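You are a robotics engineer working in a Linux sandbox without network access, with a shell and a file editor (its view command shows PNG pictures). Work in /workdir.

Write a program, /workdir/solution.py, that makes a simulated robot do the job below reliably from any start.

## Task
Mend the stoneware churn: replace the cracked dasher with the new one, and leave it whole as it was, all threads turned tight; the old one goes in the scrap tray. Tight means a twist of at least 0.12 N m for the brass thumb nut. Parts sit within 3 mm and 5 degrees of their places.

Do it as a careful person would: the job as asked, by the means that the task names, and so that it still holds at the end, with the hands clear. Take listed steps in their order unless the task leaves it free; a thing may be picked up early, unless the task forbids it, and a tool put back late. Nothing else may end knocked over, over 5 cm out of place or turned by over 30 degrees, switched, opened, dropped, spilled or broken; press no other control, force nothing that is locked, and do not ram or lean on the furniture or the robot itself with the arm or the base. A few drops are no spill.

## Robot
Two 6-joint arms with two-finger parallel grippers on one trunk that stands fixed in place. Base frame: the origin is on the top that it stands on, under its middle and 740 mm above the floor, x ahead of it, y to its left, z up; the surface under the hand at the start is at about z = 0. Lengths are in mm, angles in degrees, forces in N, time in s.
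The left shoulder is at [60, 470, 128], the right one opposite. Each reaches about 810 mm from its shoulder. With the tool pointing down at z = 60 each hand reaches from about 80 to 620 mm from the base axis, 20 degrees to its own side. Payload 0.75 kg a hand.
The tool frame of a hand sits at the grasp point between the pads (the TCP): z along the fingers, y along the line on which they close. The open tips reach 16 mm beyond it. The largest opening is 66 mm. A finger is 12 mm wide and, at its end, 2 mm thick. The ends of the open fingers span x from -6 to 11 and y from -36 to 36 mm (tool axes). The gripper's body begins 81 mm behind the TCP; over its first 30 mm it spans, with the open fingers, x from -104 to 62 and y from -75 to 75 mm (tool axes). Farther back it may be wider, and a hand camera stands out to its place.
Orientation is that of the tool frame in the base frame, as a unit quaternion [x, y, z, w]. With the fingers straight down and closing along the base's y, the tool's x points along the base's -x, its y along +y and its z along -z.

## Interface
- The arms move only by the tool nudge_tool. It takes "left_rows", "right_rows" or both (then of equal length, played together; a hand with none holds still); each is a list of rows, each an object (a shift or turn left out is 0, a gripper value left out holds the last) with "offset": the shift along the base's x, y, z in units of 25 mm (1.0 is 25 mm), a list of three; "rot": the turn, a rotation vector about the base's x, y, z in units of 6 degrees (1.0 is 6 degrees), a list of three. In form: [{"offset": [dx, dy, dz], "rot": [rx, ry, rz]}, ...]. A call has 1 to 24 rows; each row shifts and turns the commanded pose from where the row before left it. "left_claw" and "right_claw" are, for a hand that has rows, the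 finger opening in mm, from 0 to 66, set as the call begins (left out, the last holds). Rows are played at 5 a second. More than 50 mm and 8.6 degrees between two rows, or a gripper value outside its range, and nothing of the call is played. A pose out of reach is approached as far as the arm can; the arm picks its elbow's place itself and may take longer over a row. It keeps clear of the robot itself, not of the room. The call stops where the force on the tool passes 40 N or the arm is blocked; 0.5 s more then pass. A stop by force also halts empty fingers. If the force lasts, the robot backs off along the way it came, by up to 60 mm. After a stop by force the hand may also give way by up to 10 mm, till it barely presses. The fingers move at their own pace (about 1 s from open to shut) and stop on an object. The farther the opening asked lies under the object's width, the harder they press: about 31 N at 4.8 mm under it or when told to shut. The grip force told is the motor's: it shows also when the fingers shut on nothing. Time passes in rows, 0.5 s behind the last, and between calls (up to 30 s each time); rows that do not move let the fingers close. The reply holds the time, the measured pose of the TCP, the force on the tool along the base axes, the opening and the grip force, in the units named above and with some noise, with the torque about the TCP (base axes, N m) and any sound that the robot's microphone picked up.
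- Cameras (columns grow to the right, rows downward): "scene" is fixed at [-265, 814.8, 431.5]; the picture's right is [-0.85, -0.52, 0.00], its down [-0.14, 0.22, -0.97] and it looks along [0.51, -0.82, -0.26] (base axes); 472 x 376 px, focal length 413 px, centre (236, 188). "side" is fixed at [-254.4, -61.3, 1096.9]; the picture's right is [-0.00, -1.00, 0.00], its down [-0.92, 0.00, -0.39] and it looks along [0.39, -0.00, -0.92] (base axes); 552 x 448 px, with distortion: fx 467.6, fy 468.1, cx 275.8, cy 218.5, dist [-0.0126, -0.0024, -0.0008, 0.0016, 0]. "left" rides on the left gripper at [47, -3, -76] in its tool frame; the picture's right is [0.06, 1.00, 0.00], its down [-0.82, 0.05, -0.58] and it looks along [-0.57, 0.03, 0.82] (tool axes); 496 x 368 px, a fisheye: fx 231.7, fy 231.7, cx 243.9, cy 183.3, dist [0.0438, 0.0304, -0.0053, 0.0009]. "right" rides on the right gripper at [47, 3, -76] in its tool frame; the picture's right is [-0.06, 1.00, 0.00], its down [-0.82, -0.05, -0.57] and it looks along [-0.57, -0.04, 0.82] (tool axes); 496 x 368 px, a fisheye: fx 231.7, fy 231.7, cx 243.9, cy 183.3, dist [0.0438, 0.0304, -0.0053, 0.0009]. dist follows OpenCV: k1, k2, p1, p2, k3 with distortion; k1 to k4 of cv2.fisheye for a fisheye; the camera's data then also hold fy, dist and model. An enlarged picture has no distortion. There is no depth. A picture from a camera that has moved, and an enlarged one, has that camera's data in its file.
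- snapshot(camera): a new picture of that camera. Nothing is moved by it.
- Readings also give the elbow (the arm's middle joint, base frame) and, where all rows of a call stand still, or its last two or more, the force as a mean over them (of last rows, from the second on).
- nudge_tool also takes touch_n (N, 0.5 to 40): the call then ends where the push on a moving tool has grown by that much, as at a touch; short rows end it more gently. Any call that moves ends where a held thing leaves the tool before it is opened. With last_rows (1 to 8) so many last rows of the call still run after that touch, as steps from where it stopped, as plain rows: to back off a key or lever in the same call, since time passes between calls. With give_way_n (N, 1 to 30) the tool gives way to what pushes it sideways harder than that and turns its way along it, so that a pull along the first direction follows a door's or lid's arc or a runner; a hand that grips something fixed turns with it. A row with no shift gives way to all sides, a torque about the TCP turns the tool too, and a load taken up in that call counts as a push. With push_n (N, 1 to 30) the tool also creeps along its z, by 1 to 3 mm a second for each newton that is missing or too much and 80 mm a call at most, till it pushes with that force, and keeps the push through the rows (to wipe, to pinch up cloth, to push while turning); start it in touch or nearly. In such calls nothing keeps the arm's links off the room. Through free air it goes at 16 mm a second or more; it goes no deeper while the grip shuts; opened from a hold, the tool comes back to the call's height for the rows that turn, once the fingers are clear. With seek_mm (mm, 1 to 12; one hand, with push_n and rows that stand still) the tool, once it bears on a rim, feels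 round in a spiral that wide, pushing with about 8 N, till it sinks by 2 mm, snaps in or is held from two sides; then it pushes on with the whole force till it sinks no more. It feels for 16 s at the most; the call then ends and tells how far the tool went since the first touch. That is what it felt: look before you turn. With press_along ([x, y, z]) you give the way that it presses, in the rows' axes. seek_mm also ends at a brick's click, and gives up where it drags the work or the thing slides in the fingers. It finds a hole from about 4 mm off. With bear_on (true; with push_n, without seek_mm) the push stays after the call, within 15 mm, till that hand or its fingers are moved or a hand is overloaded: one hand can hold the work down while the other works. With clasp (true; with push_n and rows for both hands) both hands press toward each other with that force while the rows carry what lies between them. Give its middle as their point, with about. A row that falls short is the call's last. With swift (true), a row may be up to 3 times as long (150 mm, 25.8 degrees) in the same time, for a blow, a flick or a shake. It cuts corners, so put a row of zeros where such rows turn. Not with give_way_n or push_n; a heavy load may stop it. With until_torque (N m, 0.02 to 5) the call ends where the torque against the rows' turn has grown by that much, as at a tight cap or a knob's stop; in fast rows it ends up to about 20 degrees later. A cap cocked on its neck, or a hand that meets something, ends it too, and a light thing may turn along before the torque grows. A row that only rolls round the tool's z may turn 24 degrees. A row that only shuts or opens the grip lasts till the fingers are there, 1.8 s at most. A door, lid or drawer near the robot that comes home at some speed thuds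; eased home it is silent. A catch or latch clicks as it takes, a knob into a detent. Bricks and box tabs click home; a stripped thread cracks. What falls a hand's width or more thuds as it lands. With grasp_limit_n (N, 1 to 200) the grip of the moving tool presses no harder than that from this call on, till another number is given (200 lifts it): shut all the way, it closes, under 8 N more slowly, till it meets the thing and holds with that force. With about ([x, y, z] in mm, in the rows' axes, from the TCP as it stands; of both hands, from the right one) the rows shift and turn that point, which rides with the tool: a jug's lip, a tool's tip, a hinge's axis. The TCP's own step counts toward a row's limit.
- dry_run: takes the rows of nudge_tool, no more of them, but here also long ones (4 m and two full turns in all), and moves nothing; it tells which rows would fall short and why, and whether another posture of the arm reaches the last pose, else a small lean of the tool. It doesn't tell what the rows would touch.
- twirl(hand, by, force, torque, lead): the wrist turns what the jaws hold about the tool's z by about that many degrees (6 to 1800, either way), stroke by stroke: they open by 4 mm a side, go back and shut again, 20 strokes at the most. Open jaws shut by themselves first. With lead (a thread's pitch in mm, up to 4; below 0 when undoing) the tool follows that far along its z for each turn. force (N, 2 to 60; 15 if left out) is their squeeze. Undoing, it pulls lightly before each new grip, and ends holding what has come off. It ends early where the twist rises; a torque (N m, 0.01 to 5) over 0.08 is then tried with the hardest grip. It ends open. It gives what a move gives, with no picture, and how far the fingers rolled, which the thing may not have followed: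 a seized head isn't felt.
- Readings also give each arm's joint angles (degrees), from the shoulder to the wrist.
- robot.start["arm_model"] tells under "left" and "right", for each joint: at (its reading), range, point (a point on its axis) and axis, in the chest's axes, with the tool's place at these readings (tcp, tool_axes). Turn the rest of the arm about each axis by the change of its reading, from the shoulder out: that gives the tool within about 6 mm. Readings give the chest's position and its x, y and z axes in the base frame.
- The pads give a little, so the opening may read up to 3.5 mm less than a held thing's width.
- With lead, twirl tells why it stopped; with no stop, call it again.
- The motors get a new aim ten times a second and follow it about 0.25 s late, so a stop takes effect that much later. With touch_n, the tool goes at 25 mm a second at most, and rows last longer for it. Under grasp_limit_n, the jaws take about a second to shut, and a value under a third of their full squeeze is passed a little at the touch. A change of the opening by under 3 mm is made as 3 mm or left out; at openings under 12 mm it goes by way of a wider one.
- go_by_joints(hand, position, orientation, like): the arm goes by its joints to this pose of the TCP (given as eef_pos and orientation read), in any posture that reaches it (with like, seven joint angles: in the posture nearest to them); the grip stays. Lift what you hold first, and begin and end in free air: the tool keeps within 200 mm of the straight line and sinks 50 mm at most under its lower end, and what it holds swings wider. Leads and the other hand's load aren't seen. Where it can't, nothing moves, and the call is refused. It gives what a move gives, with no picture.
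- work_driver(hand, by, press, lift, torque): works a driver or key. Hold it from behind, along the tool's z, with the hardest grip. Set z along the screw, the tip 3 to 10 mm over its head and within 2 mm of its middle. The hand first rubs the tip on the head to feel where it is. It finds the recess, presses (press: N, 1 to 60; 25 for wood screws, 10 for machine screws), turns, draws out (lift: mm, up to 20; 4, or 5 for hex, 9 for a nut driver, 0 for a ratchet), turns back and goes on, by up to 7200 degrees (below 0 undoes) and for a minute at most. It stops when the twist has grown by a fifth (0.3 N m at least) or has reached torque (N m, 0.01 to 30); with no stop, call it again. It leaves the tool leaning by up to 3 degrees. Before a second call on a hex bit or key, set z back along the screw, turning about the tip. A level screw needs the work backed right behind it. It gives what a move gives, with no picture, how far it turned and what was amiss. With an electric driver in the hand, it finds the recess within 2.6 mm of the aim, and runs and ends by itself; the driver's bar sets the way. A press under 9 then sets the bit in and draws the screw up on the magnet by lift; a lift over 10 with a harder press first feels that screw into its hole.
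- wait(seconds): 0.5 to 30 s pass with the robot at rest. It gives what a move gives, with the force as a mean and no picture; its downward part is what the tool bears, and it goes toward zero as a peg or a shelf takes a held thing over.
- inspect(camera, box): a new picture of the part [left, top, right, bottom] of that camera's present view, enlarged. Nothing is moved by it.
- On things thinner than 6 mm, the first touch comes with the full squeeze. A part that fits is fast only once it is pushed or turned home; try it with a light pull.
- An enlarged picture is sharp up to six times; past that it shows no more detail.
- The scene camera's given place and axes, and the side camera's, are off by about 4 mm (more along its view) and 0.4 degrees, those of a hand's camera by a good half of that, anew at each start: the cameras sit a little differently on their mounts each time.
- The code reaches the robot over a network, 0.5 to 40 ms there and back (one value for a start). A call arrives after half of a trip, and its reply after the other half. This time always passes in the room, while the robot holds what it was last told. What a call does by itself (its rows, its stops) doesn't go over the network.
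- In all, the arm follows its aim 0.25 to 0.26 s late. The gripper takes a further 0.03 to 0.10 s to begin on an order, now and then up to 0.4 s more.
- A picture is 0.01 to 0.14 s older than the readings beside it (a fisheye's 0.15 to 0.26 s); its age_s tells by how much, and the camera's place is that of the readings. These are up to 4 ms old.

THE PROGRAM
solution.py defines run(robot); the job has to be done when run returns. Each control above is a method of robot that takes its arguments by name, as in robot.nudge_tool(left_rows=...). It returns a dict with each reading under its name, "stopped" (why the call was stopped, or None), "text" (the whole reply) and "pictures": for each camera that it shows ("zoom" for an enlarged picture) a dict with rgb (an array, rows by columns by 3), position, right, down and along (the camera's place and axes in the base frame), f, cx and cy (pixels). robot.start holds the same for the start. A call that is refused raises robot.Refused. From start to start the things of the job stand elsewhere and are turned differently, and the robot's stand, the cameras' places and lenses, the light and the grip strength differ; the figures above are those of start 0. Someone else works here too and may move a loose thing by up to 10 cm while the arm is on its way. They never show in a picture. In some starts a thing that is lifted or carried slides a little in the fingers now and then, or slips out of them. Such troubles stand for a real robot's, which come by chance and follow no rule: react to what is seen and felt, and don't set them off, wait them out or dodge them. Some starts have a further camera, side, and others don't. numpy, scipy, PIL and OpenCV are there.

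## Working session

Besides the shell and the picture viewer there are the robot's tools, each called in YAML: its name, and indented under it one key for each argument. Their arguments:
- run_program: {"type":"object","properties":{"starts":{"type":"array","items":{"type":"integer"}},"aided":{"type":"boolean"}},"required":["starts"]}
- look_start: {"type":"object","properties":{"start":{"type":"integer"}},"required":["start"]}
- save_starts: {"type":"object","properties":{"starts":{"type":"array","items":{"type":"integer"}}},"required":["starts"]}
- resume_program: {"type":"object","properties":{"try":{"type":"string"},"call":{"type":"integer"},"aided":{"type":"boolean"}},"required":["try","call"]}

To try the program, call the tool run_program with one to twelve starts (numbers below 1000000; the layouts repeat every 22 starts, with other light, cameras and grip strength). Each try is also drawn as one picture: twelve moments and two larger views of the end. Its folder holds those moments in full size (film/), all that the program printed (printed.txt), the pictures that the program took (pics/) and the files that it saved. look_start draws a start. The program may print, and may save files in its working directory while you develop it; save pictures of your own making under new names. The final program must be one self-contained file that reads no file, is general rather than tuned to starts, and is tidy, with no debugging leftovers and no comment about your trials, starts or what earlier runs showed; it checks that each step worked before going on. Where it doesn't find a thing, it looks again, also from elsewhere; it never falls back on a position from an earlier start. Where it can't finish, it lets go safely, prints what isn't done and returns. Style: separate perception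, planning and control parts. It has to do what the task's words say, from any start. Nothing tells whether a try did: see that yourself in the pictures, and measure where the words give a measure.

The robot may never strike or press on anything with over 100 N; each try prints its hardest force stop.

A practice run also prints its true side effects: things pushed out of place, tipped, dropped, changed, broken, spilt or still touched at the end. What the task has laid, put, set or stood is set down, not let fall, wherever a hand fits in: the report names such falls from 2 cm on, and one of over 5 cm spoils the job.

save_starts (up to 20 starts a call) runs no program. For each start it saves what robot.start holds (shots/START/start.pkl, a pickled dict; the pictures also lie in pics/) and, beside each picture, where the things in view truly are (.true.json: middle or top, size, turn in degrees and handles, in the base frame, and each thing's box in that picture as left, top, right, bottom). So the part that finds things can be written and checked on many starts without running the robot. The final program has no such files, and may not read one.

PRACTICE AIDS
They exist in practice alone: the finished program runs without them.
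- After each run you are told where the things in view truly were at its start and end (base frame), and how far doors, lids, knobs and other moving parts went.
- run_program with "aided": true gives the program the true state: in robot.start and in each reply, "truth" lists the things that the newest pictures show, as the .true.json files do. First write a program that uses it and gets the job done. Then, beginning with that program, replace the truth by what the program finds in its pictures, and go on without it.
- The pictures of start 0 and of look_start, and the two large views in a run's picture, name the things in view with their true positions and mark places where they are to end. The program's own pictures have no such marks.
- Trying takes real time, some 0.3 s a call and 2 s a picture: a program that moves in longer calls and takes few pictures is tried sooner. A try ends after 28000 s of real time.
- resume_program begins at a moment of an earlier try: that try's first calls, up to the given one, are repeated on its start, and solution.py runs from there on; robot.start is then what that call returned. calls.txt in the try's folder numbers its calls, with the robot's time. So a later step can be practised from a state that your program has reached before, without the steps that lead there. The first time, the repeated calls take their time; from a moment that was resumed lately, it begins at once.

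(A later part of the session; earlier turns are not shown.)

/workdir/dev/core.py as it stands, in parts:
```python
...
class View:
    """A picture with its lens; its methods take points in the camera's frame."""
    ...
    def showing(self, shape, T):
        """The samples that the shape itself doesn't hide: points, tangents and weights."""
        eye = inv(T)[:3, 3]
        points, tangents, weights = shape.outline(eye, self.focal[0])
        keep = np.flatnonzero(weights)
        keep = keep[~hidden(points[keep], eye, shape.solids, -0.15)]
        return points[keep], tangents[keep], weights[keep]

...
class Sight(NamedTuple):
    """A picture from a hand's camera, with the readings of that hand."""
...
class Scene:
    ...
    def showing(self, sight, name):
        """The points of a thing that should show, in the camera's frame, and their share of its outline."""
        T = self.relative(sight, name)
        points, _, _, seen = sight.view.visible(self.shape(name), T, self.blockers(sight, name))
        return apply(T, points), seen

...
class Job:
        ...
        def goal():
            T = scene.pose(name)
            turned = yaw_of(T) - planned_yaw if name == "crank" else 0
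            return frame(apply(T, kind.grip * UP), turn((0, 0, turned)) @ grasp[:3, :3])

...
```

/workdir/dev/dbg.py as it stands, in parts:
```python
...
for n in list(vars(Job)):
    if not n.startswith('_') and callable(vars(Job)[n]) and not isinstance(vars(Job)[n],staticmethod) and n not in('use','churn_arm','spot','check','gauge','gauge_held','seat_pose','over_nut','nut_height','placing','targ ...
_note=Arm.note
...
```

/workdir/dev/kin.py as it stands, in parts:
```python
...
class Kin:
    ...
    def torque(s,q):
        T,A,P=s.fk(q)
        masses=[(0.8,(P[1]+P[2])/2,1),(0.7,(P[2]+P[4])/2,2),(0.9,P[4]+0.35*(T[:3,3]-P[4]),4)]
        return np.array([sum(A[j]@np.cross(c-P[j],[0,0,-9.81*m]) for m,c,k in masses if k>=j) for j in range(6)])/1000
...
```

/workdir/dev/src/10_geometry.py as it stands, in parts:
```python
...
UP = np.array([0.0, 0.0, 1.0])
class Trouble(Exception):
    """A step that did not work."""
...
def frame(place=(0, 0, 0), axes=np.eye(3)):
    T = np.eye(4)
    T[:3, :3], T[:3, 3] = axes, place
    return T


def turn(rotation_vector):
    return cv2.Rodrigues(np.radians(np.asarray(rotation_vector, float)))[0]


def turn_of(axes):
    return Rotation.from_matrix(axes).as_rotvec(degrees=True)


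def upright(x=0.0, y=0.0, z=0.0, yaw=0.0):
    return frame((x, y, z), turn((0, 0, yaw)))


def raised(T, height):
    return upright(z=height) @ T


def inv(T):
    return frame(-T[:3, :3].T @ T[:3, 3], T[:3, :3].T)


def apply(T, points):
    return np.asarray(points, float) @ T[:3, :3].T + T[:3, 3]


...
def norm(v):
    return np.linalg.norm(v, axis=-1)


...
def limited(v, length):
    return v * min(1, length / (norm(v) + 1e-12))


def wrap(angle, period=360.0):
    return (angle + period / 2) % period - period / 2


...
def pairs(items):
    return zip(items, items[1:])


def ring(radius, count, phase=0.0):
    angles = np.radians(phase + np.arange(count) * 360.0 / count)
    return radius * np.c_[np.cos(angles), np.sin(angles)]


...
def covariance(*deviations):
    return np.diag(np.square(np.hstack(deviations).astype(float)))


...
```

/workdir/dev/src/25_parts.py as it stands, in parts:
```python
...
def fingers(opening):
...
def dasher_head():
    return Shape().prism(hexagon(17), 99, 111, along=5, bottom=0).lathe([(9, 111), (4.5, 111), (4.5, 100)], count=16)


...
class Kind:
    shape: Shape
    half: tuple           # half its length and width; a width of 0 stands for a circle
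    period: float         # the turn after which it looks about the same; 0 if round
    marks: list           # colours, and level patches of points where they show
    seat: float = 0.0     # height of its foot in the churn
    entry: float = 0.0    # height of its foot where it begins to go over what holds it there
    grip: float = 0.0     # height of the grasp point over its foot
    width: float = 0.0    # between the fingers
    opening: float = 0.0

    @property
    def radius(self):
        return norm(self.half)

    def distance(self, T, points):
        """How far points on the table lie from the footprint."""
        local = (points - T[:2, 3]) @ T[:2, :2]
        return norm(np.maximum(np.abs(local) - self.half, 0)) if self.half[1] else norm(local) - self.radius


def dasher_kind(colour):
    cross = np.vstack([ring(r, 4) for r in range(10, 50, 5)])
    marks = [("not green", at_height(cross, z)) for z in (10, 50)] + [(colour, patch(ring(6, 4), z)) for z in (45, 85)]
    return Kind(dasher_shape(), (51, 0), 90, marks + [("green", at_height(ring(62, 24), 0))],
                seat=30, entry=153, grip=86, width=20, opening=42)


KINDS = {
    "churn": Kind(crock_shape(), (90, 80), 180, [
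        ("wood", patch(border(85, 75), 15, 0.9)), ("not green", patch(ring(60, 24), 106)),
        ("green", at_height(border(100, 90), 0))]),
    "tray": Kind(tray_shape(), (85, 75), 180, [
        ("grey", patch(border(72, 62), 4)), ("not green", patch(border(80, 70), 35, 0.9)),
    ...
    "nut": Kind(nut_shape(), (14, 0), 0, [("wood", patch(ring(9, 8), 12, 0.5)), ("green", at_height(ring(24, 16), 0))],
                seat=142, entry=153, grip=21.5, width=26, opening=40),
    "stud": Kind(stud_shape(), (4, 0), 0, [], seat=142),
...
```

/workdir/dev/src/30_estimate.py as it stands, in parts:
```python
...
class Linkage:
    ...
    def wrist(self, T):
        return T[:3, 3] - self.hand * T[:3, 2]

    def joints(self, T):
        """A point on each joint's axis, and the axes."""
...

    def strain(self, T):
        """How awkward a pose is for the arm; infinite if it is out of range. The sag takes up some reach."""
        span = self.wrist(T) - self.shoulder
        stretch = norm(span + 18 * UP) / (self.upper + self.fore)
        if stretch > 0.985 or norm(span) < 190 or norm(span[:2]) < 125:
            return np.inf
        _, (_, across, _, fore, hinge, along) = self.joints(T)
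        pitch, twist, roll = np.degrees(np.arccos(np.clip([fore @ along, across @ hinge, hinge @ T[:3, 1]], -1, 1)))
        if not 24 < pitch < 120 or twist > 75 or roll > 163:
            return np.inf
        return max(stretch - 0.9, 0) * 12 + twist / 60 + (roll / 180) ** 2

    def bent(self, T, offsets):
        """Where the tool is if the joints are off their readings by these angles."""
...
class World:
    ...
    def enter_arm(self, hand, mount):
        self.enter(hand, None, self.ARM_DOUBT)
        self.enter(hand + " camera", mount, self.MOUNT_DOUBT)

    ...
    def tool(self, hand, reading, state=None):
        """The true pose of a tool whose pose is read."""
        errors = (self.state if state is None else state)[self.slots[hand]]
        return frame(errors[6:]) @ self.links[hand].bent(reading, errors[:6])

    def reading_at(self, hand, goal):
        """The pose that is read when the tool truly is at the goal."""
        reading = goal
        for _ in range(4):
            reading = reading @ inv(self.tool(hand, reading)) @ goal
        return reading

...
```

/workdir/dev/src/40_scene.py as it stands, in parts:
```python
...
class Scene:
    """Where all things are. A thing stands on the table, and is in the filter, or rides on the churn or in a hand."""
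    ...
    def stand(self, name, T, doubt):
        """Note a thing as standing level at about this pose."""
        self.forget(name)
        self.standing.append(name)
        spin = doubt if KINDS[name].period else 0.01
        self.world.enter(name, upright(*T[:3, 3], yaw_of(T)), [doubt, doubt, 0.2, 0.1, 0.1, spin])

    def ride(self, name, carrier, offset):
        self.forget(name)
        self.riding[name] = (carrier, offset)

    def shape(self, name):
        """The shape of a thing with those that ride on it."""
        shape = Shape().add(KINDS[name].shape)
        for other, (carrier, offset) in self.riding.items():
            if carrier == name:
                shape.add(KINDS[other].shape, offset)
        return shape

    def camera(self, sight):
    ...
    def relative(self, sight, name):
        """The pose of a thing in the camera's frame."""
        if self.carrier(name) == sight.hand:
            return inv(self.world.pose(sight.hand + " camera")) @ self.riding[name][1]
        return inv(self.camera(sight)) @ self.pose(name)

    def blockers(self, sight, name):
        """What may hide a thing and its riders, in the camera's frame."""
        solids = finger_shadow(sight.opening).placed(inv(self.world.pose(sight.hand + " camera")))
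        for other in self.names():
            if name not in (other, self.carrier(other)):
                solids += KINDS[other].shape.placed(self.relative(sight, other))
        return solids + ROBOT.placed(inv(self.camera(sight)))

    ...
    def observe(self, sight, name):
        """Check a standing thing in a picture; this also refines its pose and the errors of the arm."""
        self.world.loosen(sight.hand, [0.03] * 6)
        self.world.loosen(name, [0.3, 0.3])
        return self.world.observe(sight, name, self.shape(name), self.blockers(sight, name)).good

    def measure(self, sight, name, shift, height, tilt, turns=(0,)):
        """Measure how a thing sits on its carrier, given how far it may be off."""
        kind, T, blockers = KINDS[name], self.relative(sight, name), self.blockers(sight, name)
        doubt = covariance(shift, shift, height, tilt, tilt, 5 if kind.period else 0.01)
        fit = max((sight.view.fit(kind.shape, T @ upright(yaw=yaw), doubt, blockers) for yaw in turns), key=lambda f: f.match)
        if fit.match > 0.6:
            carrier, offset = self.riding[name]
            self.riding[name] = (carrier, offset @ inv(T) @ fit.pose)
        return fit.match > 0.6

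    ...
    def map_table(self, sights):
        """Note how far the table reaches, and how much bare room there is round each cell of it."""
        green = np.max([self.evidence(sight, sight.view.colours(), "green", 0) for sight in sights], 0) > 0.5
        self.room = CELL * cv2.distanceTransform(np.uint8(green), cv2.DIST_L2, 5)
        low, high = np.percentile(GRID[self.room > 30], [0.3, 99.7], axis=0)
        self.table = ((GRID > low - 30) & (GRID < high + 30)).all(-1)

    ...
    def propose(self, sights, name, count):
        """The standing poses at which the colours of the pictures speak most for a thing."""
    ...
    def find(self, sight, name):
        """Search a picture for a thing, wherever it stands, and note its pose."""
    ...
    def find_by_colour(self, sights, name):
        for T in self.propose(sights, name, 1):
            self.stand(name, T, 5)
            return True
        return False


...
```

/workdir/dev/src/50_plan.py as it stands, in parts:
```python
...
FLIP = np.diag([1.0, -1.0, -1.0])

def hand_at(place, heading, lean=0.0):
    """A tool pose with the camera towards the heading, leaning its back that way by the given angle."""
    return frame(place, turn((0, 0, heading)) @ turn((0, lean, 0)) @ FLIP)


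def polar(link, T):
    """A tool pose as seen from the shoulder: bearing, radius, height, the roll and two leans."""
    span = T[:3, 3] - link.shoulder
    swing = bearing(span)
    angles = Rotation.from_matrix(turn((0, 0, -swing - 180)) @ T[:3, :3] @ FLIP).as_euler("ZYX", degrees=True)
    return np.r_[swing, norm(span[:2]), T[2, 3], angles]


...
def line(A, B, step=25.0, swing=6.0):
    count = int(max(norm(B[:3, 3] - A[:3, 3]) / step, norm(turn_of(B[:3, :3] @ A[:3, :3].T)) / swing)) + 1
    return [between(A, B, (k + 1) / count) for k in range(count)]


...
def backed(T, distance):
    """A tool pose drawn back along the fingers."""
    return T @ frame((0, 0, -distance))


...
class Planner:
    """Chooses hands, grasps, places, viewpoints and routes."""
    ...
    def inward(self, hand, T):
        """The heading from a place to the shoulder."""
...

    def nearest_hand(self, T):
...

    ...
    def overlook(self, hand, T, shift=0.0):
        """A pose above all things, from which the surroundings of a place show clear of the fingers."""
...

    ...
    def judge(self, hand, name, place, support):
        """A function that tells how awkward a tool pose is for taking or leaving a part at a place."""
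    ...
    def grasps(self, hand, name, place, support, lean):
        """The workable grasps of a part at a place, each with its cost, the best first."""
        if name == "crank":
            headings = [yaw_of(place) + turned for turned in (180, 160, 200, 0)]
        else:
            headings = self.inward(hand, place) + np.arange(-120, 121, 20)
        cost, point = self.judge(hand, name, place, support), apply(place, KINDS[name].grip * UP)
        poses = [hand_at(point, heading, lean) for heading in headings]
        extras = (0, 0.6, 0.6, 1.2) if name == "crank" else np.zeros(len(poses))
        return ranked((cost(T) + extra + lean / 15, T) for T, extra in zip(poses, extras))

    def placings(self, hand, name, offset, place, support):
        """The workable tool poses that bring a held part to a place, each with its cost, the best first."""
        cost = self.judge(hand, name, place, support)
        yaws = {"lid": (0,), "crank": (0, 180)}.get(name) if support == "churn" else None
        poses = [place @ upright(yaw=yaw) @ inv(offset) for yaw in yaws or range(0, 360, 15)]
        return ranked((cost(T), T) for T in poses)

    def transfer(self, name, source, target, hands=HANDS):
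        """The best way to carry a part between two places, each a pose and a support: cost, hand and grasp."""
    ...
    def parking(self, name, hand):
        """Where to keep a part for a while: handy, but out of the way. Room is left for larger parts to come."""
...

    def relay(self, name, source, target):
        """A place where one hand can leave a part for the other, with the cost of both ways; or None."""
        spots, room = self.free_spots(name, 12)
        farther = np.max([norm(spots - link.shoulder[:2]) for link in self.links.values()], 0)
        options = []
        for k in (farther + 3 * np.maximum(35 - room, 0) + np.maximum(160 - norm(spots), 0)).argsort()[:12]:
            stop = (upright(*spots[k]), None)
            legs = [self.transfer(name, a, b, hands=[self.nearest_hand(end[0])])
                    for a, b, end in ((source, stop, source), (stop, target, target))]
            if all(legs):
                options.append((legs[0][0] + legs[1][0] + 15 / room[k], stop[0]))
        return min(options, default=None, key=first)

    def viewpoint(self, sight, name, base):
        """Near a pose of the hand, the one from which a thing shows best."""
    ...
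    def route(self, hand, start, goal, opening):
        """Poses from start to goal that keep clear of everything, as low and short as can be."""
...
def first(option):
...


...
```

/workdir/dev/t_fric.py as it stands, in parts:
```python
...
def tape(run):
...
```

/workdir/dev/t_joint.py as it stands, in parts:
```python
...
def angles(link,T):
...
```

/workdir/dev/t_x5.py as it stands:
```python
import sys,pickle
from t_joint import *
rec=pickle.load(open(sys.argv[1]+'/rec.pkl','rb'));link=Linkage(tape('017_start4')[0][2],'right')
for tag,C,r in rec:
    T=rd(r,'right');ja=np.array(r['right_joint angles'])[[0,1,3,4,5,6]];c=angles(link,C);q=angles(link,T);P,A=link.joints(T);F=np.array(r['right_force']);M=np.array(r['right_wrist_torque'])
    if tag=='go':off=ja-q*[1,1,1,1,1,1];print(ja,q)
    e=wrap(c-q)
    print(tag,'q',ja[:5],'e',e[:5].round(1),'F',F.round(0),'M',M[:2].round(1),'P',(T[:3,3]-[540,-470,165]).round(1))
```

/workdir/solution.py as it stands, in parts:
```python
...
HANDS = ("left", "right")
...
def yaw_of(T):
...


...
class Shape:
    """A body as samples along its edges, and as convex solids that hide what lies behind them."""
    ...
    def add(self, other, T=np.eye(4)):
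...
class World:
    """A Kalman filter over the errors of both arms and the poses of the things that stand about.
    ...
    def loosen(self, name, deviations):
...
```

```bash
cd /workdir/dev; cp -r src src_v1; python - <<'EOF'
import re
p='src/30_estimate.py';s=open(p).read()
s=s.replace('''    def strain(self, T):''','''    def angles(self, T):
        """The angles of the joints, each from some zero."""
        points, (_, across, _, fore, hinge, along) = self.joints(T)
        upper = points[2] - points[1]
        turns = (((0, 1, 0), across, UP), (UP, upper, across), (upper, fore, across),
                 (across, hinge, fore), (fore, along, hinge), (hinge, T[:3, 1], along))
        return np.degrees([np.arctan2(np.cross(a, b) @ axis, np.dot(a, b)) for a, b, axis in turns])

    def slack(self, T):
        """The middle and half the width of the range by which an order may lead each joint without moving it."""
        out = norm((self.wrist(T) - self.shoulder)[:2])
        return np.array([[0, (185 - out) / 220, -0.25, 0, 0, 0], [0.25, 0.2 + out / 420, 0.45, 0.3, 0.4, 0]])

    def strain(self, T):''')
open(p,'w').write(s)
EOF
cat > src/60_control.py <<'EOF'
# ============================================================================
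# Control: one arm
# ============================================================================

class Arm:
    """One arm, moved in true poses. Its joints are soft and stick, so the orders have to lead the readings."""

    def __init__(self, robot, scene, planner, hand):
        self.robot, self.scene, self.planner, self.hand = robot, scene, planner, hand
        self.world, self.link = scene.world, scene.world.links[hand]
        self.note(robot.start)
        self.order, self.order_known = self.reading, False
        self.lens = View(robot.start["pictures"][hand])
        fit = self.lens.fit(fingers(self.opening), inv(self.lens.pose) @ self.reading, covariance([3] * 3, [0.25] * 3))
        self.world.enter_arm(hand, inv(fit.pose))

    def note(self, reply):
        self.reply, self.opening = reply, reply[self.hand + "_opening"]
        self.force, self.torque = reply[self.hand + "_force"], reply[self.hand + "_wrist_torque"]
        axes = Rotation.from_quat(reply[self.hand + "_orientation"]).as_matrix()
        self.reading = self.scene.readings[self.hand] = frame(reply[self.hand + "_eef_pos"], axes)

    @property
    def pose(self):
        return self.world.tool(self.hand, self.reading)

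    @property
    def at_ease(self):
        """The order that leaves every joint where it is, in the middle of its slack."""
        return self.link.bent(self.reading, self.link.slack(self.reading)[0])

    def play(self, orders, claw=None, **options):
        """Go through some orders, one for each row. Tells whether they ran to their end."""
        if claw is not None:
            options[self.hand + "_claw"] = float(claw)
        for start in range(0, len(orders), 24):
            path = [self.order] + orders[start:start + 24]
            rows = [{"offset": ((B[:3, 3] - A[:3, 3]) / 25).tolist(), "rot": (turn_of(B[:3, :3] @ A[:3, :3].T) / 6).tolist()}
                    for A, B in pairs(path)]
            self.note(self.robot.nudge_tool(**{self.hand + "_rows": rows}, **options))
            if self.reply["stopped"]:
                self.order, self.order_known = self.reading, False
                return False
            self.order = path[-1]
        return True

    def reset_order(self):
        """Rows only shift the order; after a stop it has to be set outright, in free air."""
        self.order, self.order_known = self.at_ease, True
        self.note(self.robot.go_by_joints(
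            hand=self.hand, position=self.order[:3, 3].tolist(), like=list(self.reply[self.hand + "_joint angles"]),
            orientation=Rotation.from_matrix(self.order[:3, :3]).as_quat().tolist()))

    def relax(self, claw=None):
        """Stay in place without pressing on anything, while the fingers go to an opening."""
        orders = line(self.order, self.at_ease)
        self.play(orders + orders[-1:] * (claw is not None), claw)

    def pause(self):
        self.play([self.order])

    def roll(self, angle, rise=0.0, step=22.0, before=0, after=0, **options):
        """Turn the last joint alone, between some still rows; seen from above, a positive angle is anticlockwise."""
        shares = [0] * before + list(np.linspace(0, 1, int(abs(angle) / step) + 2)[1:]) + [1] * after
        return self.play([raised(self.order, rise * share) @ upright(yaw=-angle * share) for share in shares], **options)

    def follow(self, poses, free=False, before=0, after=0, **options):
        """Go through some poses. Unless the way is free, the lead that the orders have built up is kept."""
        link, orders = self.link, [self.order]
        lead = wrap(link.angles(self.order) - link.angles(self.reading))
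        for A, B in pairs([self.reading] + [self.world.reading_at(self.hand, T) for T in poses]):
            change, (middle, width) = wrap(link.angles(B) - link.angles(A)), link.slack(B)
            way = np.sign(change) * (np.abs(change) > 0.2 * width)
            spare = np.clip(lead - middle, -width, width) if free else lead - middle
            lead = middle + spare + way * np.maximum(0.7 * width - way * spare, 0)
            orders += line(orders[-1], link.bent(B, lead), 48, 8.4)
        return self.play(orders[:1] * before + orders[1:] + orders[-1:] * after, **options)

    def move(self, goal, **options):
        return self.follow(line(self.pose, goal), **options)

    def travel(self, goal, claw=None):
        """Go to a pose by a clear route."""
        if not self.order_known:
            self.reset_order()
        poses = self.planner.route(self.hand, self.pose, goal, max(self.opening, claw or 0))
        if not self.follow(poses, free=True, after=2, claw=claw):
            raise Trouble("the hand met something on its way")

    def wiggle(self, radius, twist):
        """Stir the fingers round a small level circle with the waist and the wrist, turning them to and fro."""
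        share = np.linspace(0, 1, 23)[1:]
        out = norm((self.reading[:3, 3] - self.link.shoulder)[:2])
        swings = np.degrees(radius / np.array([out, self.link.hand])) + self.link.slack(self.reading)[1, [0, 4]]
        offsets = np.zeros((len(share), 6))
        offsets[:, [0, 4]], offsets[:, 5] = np.tile(ring(1, 11), (2, 1)) * swings, twist * np.sin(7 * np.pi * share)
        offsets *= np.minimum(1, 6 * np.minimum(share, 1 - share))[:, None]
        self.play([self.link.bent(self.order, offset) for offset in offsets])

    def sight(self, name=None):
        """A new picture; with a name, an enlarged one of that thing."""
        sight = Sight(self.hand, self.reading, self.opening, self.lens)
        points = self.scene.showing(sight, name)[0] if name else []
        if len(points):
            pixels = self.lens.pixels(points)
            low, high = np.clip([pixels.min(0) - 16, pixels.max(0) + 16], 0, self.lens.size)
            if (high - low).max() < 240:
                reply = self.robot.inspect(camera=self.hand, box=np.r_[low, high].tolist())
                return sight._replace(view=View(reply["pictures"]["zoom"]))
        return sight._replace(view=View(self.robot.snapshot(camera=self.hand)["pictures"][self.hand]))


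class Stroke:
    """A straight move in small steps that holds a point of the tool on its line and notices when it is held up."""

    def __init__(self, arm, way, point=(0, 0, 0)):
        self.arm, self.way, self.point = arm, way, point
        self.lag = 0.0            # how far the orders have run ahead of the tool
        self.drag = np.zeros(3)   # sideways orders that the tool hasn't followed
        self.friction = 9.0 if way[2] > 0 else 5.5   # the most force against the way that is read in free air

    @property
    def place(self):
        return apply(self.arm.pose, self.point)

    @property
    def push(self):
        return -self.way @ self.arm.force - self.friction

    def sideways(self, vector):
        return vector - (vector @ self.way) * self.way

    def gap(self, goal):
        return (apply(goal, self.point) - self.place) @ self.way

    def miss(self, goal):
        return self.sideways(apply(goal, self.point) - self.place)

    def account(self, start, ordered):
        went = self.place - start
        self.drag += self.sideways(ordered - went)
        self.lag = max(0.0, self.lag + (ordered - went) @ self.way)
        if went @ self.way > max(2.0, 0.9 * ordered @ self.way):
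            self.lag, self.friction = 0.0, self.friction + np.clip(self.push, 0, 1)

    def step(self, goal, length):
        """Small corrections are left to the wrist, since the large joints stick."""
        start, drag = self.place, self.drag + self.miss(goal)
        shift = limited(drag, 5) - self.drag
        lever = start - self.arm.link.wrist(self.arm.pose)
        axes = turn(np.degrees(np.cross(lever, shift) / (lever @ lever))) @ self.arm.pose[:3, :3]
        lean = limited(self.sideways(turn_of(axes @ goal[:3, :3].T)), 0.7)
        target = frame(start + shift + length * self.way, turn(lean) @ goal[:3, :3]) @ frame(-np.array(self.point))
        if not self.arm.move(target):
            raise Trouble("the hand was stopped")
        self.account(start, shift + length * self.way)

    def line_up(self, goal, tolerance):
        for _ in range(5):
            if norm(self.miss(goal)) < tolerance:
                break
            self.step(goal, 0)

    def run(self, goal, pace, press=4.5, tolerance=1.5):
        """Go on to a goal, slowing down near it. Tells whether it was reached before the tool pressed on something."""
        while self.gap(goal) > tolerance:
            if self.push > press and self.lag > 1 or self.lag > 20:
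                return False
            self.step(goal, min(max(0.6 * self.gap(goal), min(self.gap(goal) - 0.5, 5), 2), pace))
        return True

    def work_in(self, goal, pace, twist):
        """Go on to a goal, stirring where the held part catches."""
        for radius in (1.5, 2.5, 3.5, 5):
            if self.run(goal, pace):
                return True
            start = self.place
            self.arm.wiggle(radius, twist)
            self.account(start, np.zeros(3))
        return self.run(goal, pace)
EOF
grep -n "go_by\|stopped" ../runs/018_start4/calls.txt | head; ls ../runs/018_start4; python t_x5.py ../runs/018_start4 | head -18
```

```text
1:1 1.6 s go_by_joints
calls.txt
film
film.png
pics
printed.txt
rec.pkl
solution.py
[ 0.2 25.4 57.7  0.  97.9  0.1] [ 0.12 36.66 46.46  0.   97.91  0.12]
go q [ 0.2 25.4 57.7  0.  97.9] e [-0.1  0.1 -1.1 -0.   0. ] F [-14.   0.  -4.] M [0.  0.3] P [-3.1  1.2 44.6]
roll q [ 0.1 25.9 57.1  0.1 97.8] e [-0.1 -0.4 -0.6 -0.1  0.1] F [-5.  0. -0.] M [ 0.  -0.1] P [-0.6  1.1 43.9]
down q [ 0.1 26.  61.9  0.  93.6] e [-0.1 -1.1  0.5 -0.  -0.8] F [ 7. -0.  4.] M [0.1 0.2] P [ 0.   0.9 18. ]
down q [ 0.1 26.1 65.   0.  90.4] e [-0.1 -1.3  0.8  0.1 -1. ] F [7. 0. 4.] M [0.1 0.3] P [0.2 0.5 0.9]
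down q [ 0.1 26.1 66.2  0.  89. ] e [-0.  -1.3  0.7 -0.  -0.8] F [6. 0. 4.] M [0.1 0.3] P [ 0.6  0.5 -5.5]
wait q [ 0.1 26.1 66.4 -0.1 88.9] e [-0.  -1.2  0.4 -0.  -0.6] F [5. 0. 3.] M [0.1 0.2] P [ 0.1  0.5 -6.3]
roll q [ 0.1 26.1 66.8 -0.1 88.6] e [-0.1 -1.3  0.1  0.1 -0.3] F [-2.  0. -0.] M [-0.  0.] P [ 0.   0.5 -8.3]
roll q [ 0.  26.1 66.8  0.  88.6] e [-0.  -1.2 -0.1 -0.  -0.1] F [ 5. -0.  3.] M [0.  0.2] P [ 0.   0.4 -8.4]
roll q [ 0.  26.1 67.1  0.  88.3] e [-0.  -1.2 -0.3 -0.   0. ] F [2. 0. 1.] M [-0.  0.] P [ -0.5   0.4 -10.1]
roll q [ 0.  26.1 66.9  0.  88.6] e [ 0.  -1.2 -0.1  0.  -0.2] F [-1. -0. -0.] M [0.1 0. ] P [-0.3 -0.2 -8.8]
roll q [ 0.  26.1 66.9  0.  88.5] e [ 0.  -1.2 -0.1 -0.1 -0.1] F [-0. -0.  0.] M [0.  0.1] P [-0.1  0.  -8.8]
roll q [ 0.  26.1 66.9 -0.1 88.4] e [ 0.  -1.3 -0.1 -0.  -0.1] F [8. 0. 3.] M [-0.   0.3] P [ 0.2 -0.1 -9.1]
roll q [ 0.  26.1 67.1  0.1 88.4] e [ 0.  -1.3 -0.2 -0.2 -0.1] F [-7.  0. -3.] M [-0.  -0.3] P [-0.4  0.2 -9.8]
roll q [ 0.  26.1 67.   0.1 88.3] e [ 0.  -1.2 -0.3 -0.1  0.1] F [ 6. -0.  2.] M [0.  0.3] P [ 0.   0.1 -9.6]
roll q [ 0.  26.1 66.9  0.  88.5] e [ 0.  -1.2 -0.3  0.   0. ] F [3. 0. 1.] M [-0.   0.2] P [-0.1 -0.3 -9.1]
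j1 q [ 0.  26.1 67.   0.  88.3] e [ 0.  -0.7 -0.3  0.   0.1] F [2. 0. 2.] M [-0.1  0.2] P [ 0.  -0.2 -9.6]
j1 q [ 0.  26.1 67.   0.  88.3] e [ 0.  -0.3 -0.3  0.   0.1] F [-4. -0.  2.] M [0.1 0.1] P [ 0.  -0.3 -9.6]Exception ignored on flushing sys.stdout:
BrokenPipeError: [Errno 32] Broken pipe
```

```bash
cd /workdir/dev; python - <<'EOF'
def sub(p,*prs):
    s=open(p).read()
    for a,b in prs:
        assert s.count(a)==1,(p,a,s.count(a))
        s=s.replace(a,b)
    open(p,'w').write(s)
sub('src/25_parts.py',
('''    opening: float = 0.0

''','''    opening: float = 0.0
    aside: float = 2.0    # of its axis along the tool's x, where the pads are wider
    top: Shape = None     # what shows of it in the churn, if not all

    def grasp(self, T, axes):
        """The tool pose with these axes that has the part between its pads."""
        return frame(apply(T, self.grip * UP), axes) @ frame((-self.aside, 0, 0))

'''),
('seat=30, entry=153, grip=86, width=20, opening=42)','seat=30, entry=153, grip=86, width=20, opening=42, top=dasher_head())'),
('grip=21.5, width=26, opening=40)','grip=19, width=26, opening=40, aside=0.5)'))
sub('src/40_scene.py',
('''    def shape(self, name):
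        """The shape of a thing with those that ride on it."""
        shape = Shape().add(KINDS[name].shape)
        for other, (carrier, offset) in self.riding.items():
            if carrier == name:
                shape.add(KINDS[other].shape, offset)
        return shape
''','''    def shape(self, name):
        """The shape of a thing with those that ride on it."""
        shape = Shape().add(self.carrier(name) == "churn" and KINDS[name].top or KINDS[name].shape)
        for other, (carrier, offset) in self.riding.items():
            if carrier == name:
                shape.add(self.shape(other), offset)
        return shape
'''),
('self.world.loosen(name, [0.3, 0.3])','self.world.loosen(name, [0.3, 0.3, 0, 0, 0, 0.3 * bool(KINDS[name].period)])'),
('''        kind, T, blockers = KINDS[name], self.relative(sight, name), self.blockers(sight, name)
        doubt = covariance(shift, shift, height, tilt, tilt, 5 if kind.period else 0.01)
        fit = max((sight.view.fit(kind.shape, T @ upright(yaw=yaw), doubt, blockers) for yaw in turns), key=lambda f: f.match)
''','''        shape, T, blockers = self.shape(name), self.relative(sight, name), self.blockers(sight, name)
        doubt = covariance(shift, shift, height, tilt, tilt, 5 if KINDS[name].period else 0.01)
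        fit = max((sight.view.fit(shape, T @ upright(yaw=yaw), doubt, blockers) for yaw in turns), key=lambda f: f.match)
'''))
sub('src/50_plan.py',
('''        cost, point = self.judge(hand, name, place, support), apply(place, KINDS[name].grip * UP)
        poses = [hand_at(point, heading, lean) for heading in headings]
''','''        cost = self.judge(hand, name, place, support)
        poses = [KINDS[name].grasp(place, hand_axes(heading, lean)) for heading in headings]
'''),
('''def hand_at(place, heading, lean=0.0):
    """A tool pose with the camera towards the heading, leaning its back that way by the given angle."""
    return frame(place, turn((0, 0, heading)) @ turn((0, lean, 0)) @ FLIP)
''','''def hand_axes(heading, lean=0.0):
    """The axes of a tool with its camera towards the heading, leaning its back that way by the given angle."""
    return turn((0, 0, heading)) @ turn((0, lean, 0)) @ FLIP
'''),
('''    def relay(self, name, source, target):
        """A place where one hand can leave a part for the other, with the cost of both ways; or None."""
''','''    def delivery(self, name, target):
        """The best way to bring a part, wherever it is, to a place: cost, hand and grasp; or None."""
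        hand = self.scene.carrier(name)
        if hand not in HANDS:
            return self.transfer(name, (self.scene.pose(name), hand), target)
        return next(((cost, hand, None) for cost, _ in self.placings(hand, name, self.scene.riding[name][1], *target)), None)

    def relay(self, name, target):
        """A place on the table from which a part can go on to its target: cost, hand, grasp and that place; or None."""
'''),
('''            legs = [self.transfer(name, a, b, hands=[self.nearest_hand(end[0])])
                    for a, b, end in ((source, stop, source), (stop, target, target))]
            if all(legs):
                options.append((legs[0][0] + legs[1][0] + 15 / room[k], stop[0]))
        return min(options, default=None, key=first)
''','''            there, on = self.delivery(name, stop), self.transfer(name, stop, target, [self.nearest_hand(target[0])])
            if there and on:
                options.append((there[0] + on[0] + 15 / room[k], *there[1:], stop))
        return min(options, default=None, key=first)

    def next_leg(self, name, target):
        """The hand, the grasp and the place for the next leg of a part's way."""
        way = self.delivery(name, target)
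        if way is None or way[0] > 2.5:
            relay = self.relay(name, target)
            if relay and (way is None or relay[0] + 0.5 < way[0]):
                return relay[1:]
        if way is None:
            raise Trouble(f"no hand can bring the {name} to its place")
        return way[1], way[2], target
'''))
sub('src/60_control.py',
('''    def line_up(self, goal, tolerance):
        for _ in range(5):
            if norm(self.miss(goal)) < tolerance:
                break
            self.step(goal, 0)
''','''    def line_up(self, goal, tolerance, depth=np.inf):
        """Correct what is amiss sideways and, if a tolerance for the depth is given, along the way."""
        for _ in range(5):
            gap = self.gap(goal) * (abs(self.gap(goal)) > depth)
            if norm(self.miss(goal)) < tolerance and not gap:
                break
            self.step(goal, gap)
'''))
EOF
cat > src/70_job.py <<'EOF'
# ============================================================================
# Control: the job
# ============================================================================

class Job:
    STROKE = 300.0   # of the wrist on the nut
    PITCH = 1.0      # of its thread
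    THREAD = 6.0     # the height by which the nut rises till it is free
    TIGHT = 0.25     # N m; well over what is asked, since friction blurs the reading
    PLAY = 6.0       # of the crank on the hexagon

    def __init__(self, robot):
        self.scene = Scene(World(robot.start))
        self.planner = Planner(self.scene)
        self.arms = {hand: Arm(robot, self.scene, self.planner, hand) for hand in HANDS}
        self.active = None
        self.home_yaw = {}   # of the parts on the churn, as they were
        self.undone = 0.0    # the height by which the strokes have raised the nut

    def use(self, hand):
        """Give one arm the table: the other goes aside."""
        if self.active not in (None, hand):
            self.arms[self.active].travel(self.planner.station(self.active), claw=66)
        self.active = hand
        return self.arms.get(hand)

    def churn_arm(self):
        return self.use(self.planner.nearest_hand(self.scene.pose("churn")))

    # ---- looking ----

    def survey(self):
        """Look the table over with both hands, and learn the errors of the arms on the churn."""
        scene, sights = self.scene, []
        for hand, arm in self.arms.items():
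            arm.travel(self.planner.station(hand), claw=66)
            sights.append(arm.sight())
        for hand in HANDS:
            for station in ((55, 220, -10), (105, 220, -10), (65, 400)):
                self.use(hand).travel(self.planner.station(hand, *station))
                sights.append(self.arms[hand].sight())
        scene.map_table(sights)
        for name in ("stud", "old dasher", "lid", "crank", "nut"):
            scene.ride(name, "churn", upright(z=KINDS[name].seat))
        sights += self.search("churn", scene.propose(sights, "churn", 4))
        other = next(hand for hand in HANDS if hand != self.active)
        sights += self.search("churn", [scene.pose("churn")], other)
        scene.map_table(sights)
        for name in ("leaflet", "tray"):
            scene.find_by_colour(sights, name)
        self.search("tray", scene.propose(sights, "tray", 3))
        self.search("new dasher", scene.propose(sights, "new dasher", 6))

    def spot(self, sight, name):
        """Look for a standing thing in a picture, first where it was."""
        if name == "tray":
            return self.scene.find_by_colour([sight], name)
        return name in self.scene.standing and self.scene.observe(sight, name) or self.scene.find(sight, name)

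    def search(self, name, places, hand=None):
        """Look for a thing from above at some likely places, and from beside them; the likeliest come first."""
        sights = []
        for k, shift in sorted(product(range(len(places)), (0, 90, -90)), key=lambda view: view[0] + abs(view[1]) / 100):
            arm = self.use(hand or self.planner.nearest_hand(places[k]))
            arm.travel(self.planner.overlook(arm.hand, places[k], shift))
            sights.append(arm.sight())
            if self.scene.find_by_colour(sights, name) if name == "tray" else self.scene.find(sights[-1], name):
                return sights
        raise Trouble(f"the {name} isn't to be seen")

    def check(self, arm, name):
        """Look at a standing thing from where the hand is. If it was moved, the plan is void."""
        before, sight = self.scene.pose(name), arm.sight()
        if not self.spot(sight, name):
            self.search(name, [before], arm.hand)
            raise Trouble(f"the {name} wasn't where it had been")
        if norm((self.scene.pose(name) - before)[:2, 3]) > 25:
            raise Trouble(f"the {name} was moved")
        return sight

    def regard(self, arm, name, near, claw=None):
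        """Go to a good view of a standing thing, near a pose, and check it."""
        arm.travel(self.planner.viewpoint(Sight(arm.hand, arm.reading, claw or arm.opening, arm.lens), name, near), claw)
        return self.check(arm, name)

    def gauge(self, arm, name, sight=None):
        """Measure how a part sits on the churn."""
        shift, height, tilt = {"stud": (0.8, 0.1, 0.1), "lid": (1.5, 0.7, 0.5), "crank": (0.8, 1, 3),
                               "nut": (0.2, 1.5, 1)}.get(name, (0.6, 0.3, 0.3))
        sight, period = sight or arm.sight(name), KINDS[name].period
        if not (self.scene.measure(sight, name, shift, height, tilt, (0, 90) if period == 90 else (0,))
                or self.scene.measure(sight, name, 1.5, 4, 3, range(0, period or 1, 12))):
            raise Trouble(f"the {name} doesn't show in its place")
        return self.scene.riding[name][1]

    def gauge_held(self, arm, name):
        """Measure how a part sits in the hand."""
        self.feel(arm, name)
        sight, period = arm.sight(name), KINDS[name].period
        if not (self.scene.measure(sight, name, 1.5, 1.5, 2)
                or self.scene.measure(sight, name, 5, 6, 10, range(0, 180, 15) if period == 90 else (0,))):
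            raise Trouble(f"the {name} doesn't show in the hand")
        return self.scene.riding[name][1]

    @staticmethod
    def feel(arm, name):
        if not -4.5 < arm.opening - KINDS[name].width < 3:
            raise Trouble(f"the fingers don't hold the {name}")

    def get_to_know_churn(self):
        """Close looks with the hand turned three ways tell the churn, its parts and the wrist apart."""
        arm = self.churn_arm()
        for roll, height in ((70, 215), (0, 205), (-70, 205)):
            churn = self.scene.pose("churn")
            arm.travel(frame(apply(churn, height * UP), hand_axes(self.planner.inward(arm.hand, churn) + roll)), claw=50)
            sight = self.check(arm, "churn")
            for name in ("crank", "lid", "nut"):
                self.home_yaw[name] = yaw_of(self.gauge(arm, name, sight))
        self.scene.ride("old dasher", "churn", upright(z=KINDS["old dasher"].seat, yaw=self.home_yaw["crank"]))

    # ---- taking and leaving ----

    def take_hold(self, arm, name, grasp):
        """Close the fingers on a part, with the hand turned as in a planned grasp."""
        scene, kind = self.scene, KINDS[name]
        seated, planned_yaw = scene.carrier(name) == "churn", yaw_of(scene.pose(name))

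        def goal():
            T = scene.pose(name)
            return kind.grasp(T, turn((0, 0, yaw_of(T) - planned_yaw if name == "crank" else 0)) @ grasp[:3, :3])

        if seated:
            self.regard(arm, "churn", backed(grasp, 55), kind.opening)
        if not seated or norm((arm.pose - backed(goal(), 55))[:3, 3]) > 20:
            arm.travel(backed(goal(), 55 if seated else 70), kind.opening)
        stroke = Stroke(arm, grasp[:3, 2])
        if not seated:
            self.check(arm, name)
            stroke.run(goal(), 25, tolerance=32)
            arm.pause()
            self.check(arm, name)
        elif not kind.top:
            self.gauge(arm, name)
        if not stroke.run(goal(), 25) and stroke.gap(goal()) > 3:
            raise Trouble(f"the fingers didn't get down round the {name}")
        stroke.line_up(goal(), 1.0 if name == "nut" else 1.6)
        arm.relax(claw=0)
        self.feel(arm, name)

    def lift(self, arm, name):
        """Raise the part that the fingers have closed on, until it is free."""
        scene, kind, start = self.scene, KINDS[name], arm.pose
        height = kind.entry + 14 - scene.riding[name][1][2, 3] if name in scene.riding else 45
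        stroke = Stroke(arm, UP)
        if not stroke.run(raised(start, height), 4, 7, height - 5):
            raise Trouble(f"the {name} doesn't come off")
        scene.ride(name, arm.hand, inv(start) @ scene.pose(name))
        if not stroke.run(raised(start, height + 20), 22, 10, 20):
            raise Trouble(f"the {name} catches on its way up")
        arm.pause()
        self.gauge_held(arm, name)

    def let_go(self, arm, name):
        arm.relax()
        arm.move(backed(arm.pose, 60), before=3, after=2, claw=KINDS[name].opening)

    def placing(self, arm, name, place, support):
        options = self.planner.placings(arm.hand, name, self.scene.riding[name][1], place, support)
        if not options:
            raise Trouble(f"the hand can't bring the {name} to its place")
        return options[0][1]

    def set_down(self, arm, name, place, support):
        """Stand the held part on the table or in the tray."""
        scene = self.scene
        if support == "tray":
            self.regard(arm, "tray", raised(self.placing(arm, name, place, support), 130))
            place = raised(scene.pose("tray"), 4)
        goal = self.placing(arm, name, place, support)
        arm.travel(raised(goal, 50))
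        place = goal @ scene.riding[name][1]
        goal = place @ inv(self.gauge_held(arm, name))
        stroke = Stroke(arm, -UP)
        if not stroke.run(goal, 25, tolerance=9):
            raise Trouble(f"something is under the {name}")
        stroke.run(raised(goal, -5), 3, 3)
        self.feel(arm, name)
        left_at = scene.pose(name)
        scene.stand(name, upright(*left_at[:2, 3], place[2, 3], yaw_of(left_at)), 2)
        self.let_go(arm, name)
        self.check(arm, name)

    def seat_pose(self, name):
        """Where a part belongs, lined up with what it goes over."""
        scene, kind = self.scene, KINDS[name]
        churn, guide = scene.pose("churn"), scene.pose(self.guide(name))
        point = apply(guide, (0, 0, 111 if name in ("lid", "crank") else 5))
        yaw = yaw_of(guide) if name == "crank" else yaw_of(churn) + self.home_yaw.get(name, 0)
        return upright(*point[:2], churn[2, 3] + kind.seat, yaw)

    @staticmethod
    def guide(name):
        return "new dasher" if name in ("lid", "crank") else "stud"

    def fit_on(self, arm, name):
        """Lower the held part over the rod until it is on its seat; the nut only until it sits on the thread."""
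        scene, kind = self.scene, KINDS[name]
        entry, hover = kind.entry - kind.seat, (153 + 14) - kind.seat
        rest = self.THREAD if name == "nut" else 0
        goal = self.placing(arm, name, self.seat_pose(name), "churn")
        turned = yaw_of(inv(self.seat_pose(name)) @ goal @ scene.riding[name][1])

        def aim():
            return self.seat_pose(name) @ upright(yaw=turned) @ inv(scene.riding[name][1])

        self.regard(arm, "churn", raised(goal, hover + 10))
        self.gauge(arm, self.guide(name))
        arm.travel(raised(aim(), hover))
        self.gauge_held(arm, name)
        goal = aim()
        stroke = Stroke(arm, -UP, scene.riding[name][1][:3, 3])
        stroke.run(raised(goal, entry + 4), 5)
        stroke.line_up(goal, 0.4 if name in ("crank", "nut") else 0.7)
        twist = 5 if name == "crank" else 0
        if (stroke.work_in(raised(goal, max(entry - 17, rest + 2)), 3, twist)
                and stroke.work_in(raised(goal, max(rest + 2, 6)), 16, twist)):
            stroke.run(raised(goal, rest - 4), 3, 3)
        self.feel(arm, name)
        if stroke.gap(goal) > rest + 3:
            raise Trouble(f"the {name} didn't go down to its seat")
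        left_at = inv(scene.pose("churn")) @ scene.pose(name)
        scene.ride(name, "churn", upright(*apply(inv(scene.pose("churn")), self.seat_pose(name)[:3, 3] + rest * UP), yaw_of(left_at)))
        scene.world.loosen("churn", [1.5, 1.5, 0, 0, 0, 1])
        self.let_go(arm, name)
        self.check(arm, "churn")
        if self.gauge(arm, name)[2, 3] - kind.seat > rest + 2.5:
            raise Trouble(f"the {name} isn't on its seat")

    def target(self, name, where):
        if where == "churn":
            return self.seat_pose(name), where
        if where == "tray":
            return raised(self.scene.pose("tray"), 4), where
        return self.planner.parking(name, self.planner.nearest_hand(self.scene.pose("churn"))), None

    def bring(self, name, where):
        """Bring a part to the churn, the tray or the table, if need be by way of a place between the hands."""
        for _ in range(3):
            target = self.target(name, where)
            hand, grasp, stop = self.planner.next_leg(name, target)
            arm = self.use(hand)
            if grasp is not None:
                self.take_hold(arm, name, grasp)
                self.lift(arm, name)
            if stop[1] == "churn":
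                self.fit_on(arm, name)
            else:
                self.set_down(arm, name, *stop)
            if stop is target:
                return
        raise Trouble(f"the {name} didn't get to the {where}")

    # ---- turning ----

    def over_nut(self, arm, roll):
        nut = self.scene.pose("nut")
        return KINDS["nut"].grasp(nut, hand_axes(self.planner.inward(arm.hand, nut) + roll))

    def nut_height(self):
        return self.scene.riding["nut"][1][2, 3] - KINDS["nut"].seat

    def turn_nut(self, arm, angle, **options):
        """Turn the held nut, following its thread. Tells whether the wrist went all the way."""
        start = polar(arm.link, arm.reading)[3]
        ran = arm.roll(angle, rise=self.PITCH * angle / 360, **options)
        height = self.nut_height() + self.PITCH * (polar(arm.link, arm.reading)[3] - start) / 360
        self.scene.ride("nut", "churn", upright(*self.scene.riding["stud"][1][:2, 3], KINDS["nut"].seat + np.clip(height, 0, self.THREAD)))
        self.feel(arm, "nut")
        return ran

    def regrip_nut(self, arm, roll):
        """Let go of the nut, turn the wrist back, look, and take it again."""
        arm.roll(roll - polar(arm.link, arm.reading)[3], before=2, after=1, claw=KINDS["nut"].opening)
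        self.scene.world.loosen("churn", [0.7, 0.7, 0, 0, 0, 1])
        self.gauge(arm, "nut", self.check(arm, "churn"))
        Stroke(arm, -UP).line_up(self.over_nut(arm, roll), 1.0, 1.5)
        arm.relax(claw=0)
        self.feel(arm, "nut")

    def undo_nut(self):
        """Turn the nut till it has been seen near the end of its thread, and one stroke more; then lift it."""
        arm = self.churn_arm()
        self.take_hold(arm, "nut", self.over_nut(arm, -self.STROKE / 2))
        for _ in range(14):
            last = self.nut_height() > self.THREAD - 1.2
            self.turn_nut(arm, self.STROKE)
            self.undone += self.PITCH * self.STROKE / 360
            if last and self.undone > self.THREAD + 0.5:
                return self.lift(arm, "nut")
            self.regrip_nut(arm, -self.STROKE / 2)
        raise Trouble("the nut doesn't come up its thread")

    def wind_up(self, arm):
        """Turn the nut on by degrees. Tells whether it then bears the full twist."""
        for _ in range(12):
            arm.pause()
            if arm.torque[2] > self.TIGHT:
                return True
            if polar(arm.link, arm.reading)[3] < -162:
                break
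            arm.roll(-2.5)
        return False

    def tighten_nut(self):
        arm = self.churn_arm()
        self.take_hold(arm, "nut", self.over_nut(arm, self.STROKE / 2))
        for _ in range(16):
            ran = self.turn_nut(arm, -self.STROKE, step=22 if self.nut_height() > 1.6 else 8, until_torque=0.12)
            if not ran and self.wind_up(arm):
                break
            self.regrip_nut(arm, self.STROKE / 2)
        else:
            raise Trouble("the nut doesn't get tight")
        self.let_go(arm, "nut")
        self.check(arm, "churn")
        self.gauge(arm, "nut")
        if self.nut_height() > 1.5:
            raise Trouble("the nut is stuck above its seat")

    def turn_crank_home(self):
        """Turn the crank to where it pointed; going a little past leaves the dasher in line with it."""
        for _ in range(3):
            off = wrap(self.home_yaw["crank"] - yaw_of(self.scene.riding["crank"][1]))
            if abs(off) < 2.5:
                return
            arm, crank = self.churn_arm(), self.scene.pose("crank")
            angle = off + np.sign(off) * self.PLAY
            grasps = [(cost + (polar(arm.link, T)[3] + angle) ** 2 / 9000, T)
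                      for cost, T in self.planner.grasps(arm.hand, "crank", crank, "churn", 0)
                      if abs(polar(arm.link, T)[3] + angle) < 163]
            if not grasps:
                raise Trouble("the hand can't turn the crank")
            self.take_hold(arm, "crank", min(grasps, key=first)[1])
            arm.roll(angle, step=8)
            arm.roll(off - angle)
            for name in ("crank", "new dasher"):
                offset = self.scene.riding[name][1]
                self.scene.ride(name, "churn", upright(yaw=self.home_yaw["crank"] - yaw_of(offset)) @ offset)
            self.let_go(arm, "crank")
            self.check(arm, "churn")
            self.gauge(arm, "crank")
        raise Trouble("the crank doesn't point where it did")


def run(robot):
    job = Job(robot)
    job.survey()
    job.get_to_know_churn()
    job.undo_nut()
    for name in ("nut", "crank", "lid"):
        job.bring(name, "table")
    job.bring("old dasher", "tray")
    for name in ("new dasher", "lid", "crank"):
        job.bring(name, "churn")
    job.turn_crank_home()
    job.bring("nut", "churn")
    job.tighten_nut()
    job.gauge(job.churn_arm(), "crank")
    job.turn_crank_home()
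    job.use(None)
EOF
grep -n "hand_at" src/*.py dbg.py; sed -i "s/'placing','target')/'placing','target','feel','turn_nut')/" dbg.py; python build.py dbg.py tape.py; python -m pyflakes ../solution.py 2>/dev/null | head; python -c "import ast;ast.parse(open('/workdir/solution.py').read())"; cat t_plan.py | head -40
```

```text
from t_find import *
tp=Tape(None,'012_start0')
def mk(i):
    w=World(tp.start);arms={h:Arm(tp,w,h) for h in HANDS};sc=Scene(w);t=tr(i)
    old=pickle.load(open(f'scenes/{i}.pkl','rb'))[0];sc.room,sc.table=old.room,old.table
    for n,k in TN.items():
        sc.stand(n,upright(*t[k]['centre'][:2],0,t[k]['yaw']) if k in t else old.pose(n),1)
    for n in('stud','old dasher','lid','crank','nut'):sc.ride(n,'churn',upright(z=KINDS[n].seat))
    return sc,Planner(sc)
def d(pl,o):
    if not o:return 'NONE'
    p=polar(pl.links[o[1]],o[2]);return '%.1f %s r%d roll%d lean%d'%(o[0],o[1][0],p[1],p[3],round(p[4]))
for i in map(int,sys.argv[1:]):
    sc,pl=mk(i);t0=time.time();h=pl.nearest_hand(sc.pose('churn'));o='%d %s'%(i,h)
    for n in('nut','crank','lid'):
        try:sp=pl.parking(n,h)
        except Trouble as e:o+=str(e);sc.forget(n);continue
        x=pl.transfer(n,(sc.pose(n),'churn'),(sp,None),hands=[h]);o+=' | %s %s %s'%(n,sp[:2,3],d(pl,x));sc.stand(n,sp,1)
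    o+='\n    '
    for n,s,g in(('old dasher',(sc.pose('old dasher'),'churn'),(raised(sc.pose('tray'),4),'tray')),('new dasher',(sc.pose('new dasher'),None),(sc.pose('old dasher'),'churn'))):
        if n=='new dasher':sc.stand('old dasher',raised(sc.pose('tray'),4),1)
        x=pl.transfer(n,s,g);r=pl.relay(n,s,g);o+=' | %s %s relay %s'%(n,d(pl,x),r and ('%.1f'%r[0],r[1][:2,3]))
    print(o,'%.1fs'%(time.time()-t0),flush=True)
```

```bash
cd /workdir/dev; cat t_find.py | head -30; ls scenes; python - <<'EOF'
import pickle
from t_fric import tape
t=tape('012_start0');print({k:(v if k not in('pictures','text','arm_model','truth') else '..') for k,v in t[0][2].items()});print(t[0][2]['truth'][:2])
EOF
```

```text
import sys,time,glob
from ba2 import *
from lay import tr
from tape_lib import *
def setup(run):
    tp=Tape(None,run);d=load(run)
    w=World(tp.start);arms={h:Arm(tp,w,h) for h in HANDS}
    sights=[Sight(r['hand'],r['reading'],r['op'],View(r['pic'])) for r in d]
    return w,Scene(w),sights
TN={'churn':'stoneware churn','tray':'scrap tray','new dasher':'new dasher','leaflet':'leaflet'}
if __name__=='__main__':
  runs=sorted(glob.glob('/workdir/runs/01[23]_start*'),key=lambda r:int(r.split('start')[1]))
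  for run in runs:
    run=run.split('/')[-1];i=int(run.split('start')[1])
    if sys.argv[1:] and str(i) not in sys.argv[1:]:continue
    w,sc,sights=setup(run);t=tr(i);t0=time.time()
    for n in('stud','lid','nut'):sc.ride(n,'churn',upright(z=KINDS[n].seat))
    o=''
    for n in('churn','leaflet','tray','new dasher'):
        if n=='churn': sc.stand(n,upright(2000,0),1)
        ok=sc.calibrate(sights) if n=='churn' else sc.find(sights,n);g=t.get(TN[n])
        o+=' | %s %s %s'%(n,np.round(np.r_[sc.pose(n)[:2,3]-g['centre'][:2],wrap(yaw_of(sc.pose(n))-g['yaw'],180)],1) if ok and g else ok and log6(sc.pose(n))[[0,1,5]].round(),''.join('%d'%min(9,f.match*10) if f.seen>.25 else '.' for f in [sc.observe(s,n) for s in sights]) if ok and n in('churn','new dasher') else '')
    pickle.dump((sc,sc.room),open(f'/workdir/dev/scenes/{i}.pkl','wb'))
    print(i,'%.1fs'%(time.time()-t0),o,flush=True)
0.pkl
1.pkl
10.pkl
11.pkl
12.pkl
15.pkl
16.pkl
17.pkl
18.pkl
19.pkl
2.pkl
20.pkl
21.pkl
3.pkl
4.pkl
5.pkl
6.pkl
7.pkl
8.pkl
9.pkl
{'stopped': None, 'text': '..', 't': 0.0, 'left_eef_pos': [365.6, 398.8, 284.3], 'left_orientation': [0.0, 1.0, 0.001, -0.005], 'left_force': [-0.3, -0.1, 1.2], 'left_wrist_torque': [0.01, -0.03, 0.01], 'left_opening': 66.0, 'left_grip_force': 0.0, 'left_joint angles': [13.1, -7.4, 0.0, 87.6, 0.0, 100.4, 13.0], 'left_elbow': [79.9, 464.9, 432.9], 'right_eef_pos': [300.4, -469.7, 326.0], 'right_orientation': [0.001, 1.0, 0.001, -0.003], 'right_force': [-0.6, -0.6, -0.7], 'right_wrist_torque': [-0.04, -0.03, 0.0], 'right_opening': 66.0, 'right_grip_force': 0.1, 'right_joint angles': [0.0, -19.2, 0.0, 90.8, 0.1, 108.9, 0.1], 'right_elbow': [16.9, -470.0, 430.9], 'chest position': [-0.1, -0.0, 128.0], 'chest axes': [[1.0, 0.0, 0.0], [0.0, 1.0, 0.0], [0.0, 0.0,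 1.0]], 'truth': '..', 'pictures': '..', 'arm_model': '..'}
[{'name': 'stoneware churn', 'centre': [148.0, 242.0, 77.0], 'size': [180.0, 160.0, 153.0], 'yaw': -92.0, 'tilt': 0, 'foot_top_z': [0.0, 153.0]}, {'name': 'new dasher', 'centre': [197.0, -1.0, 56.0], 'size': [100.0, 100.0, 111.0], 'yaw': -63.0, 'tilt': 0, 'foot_top_z': [0.0, 111.0]}]
```

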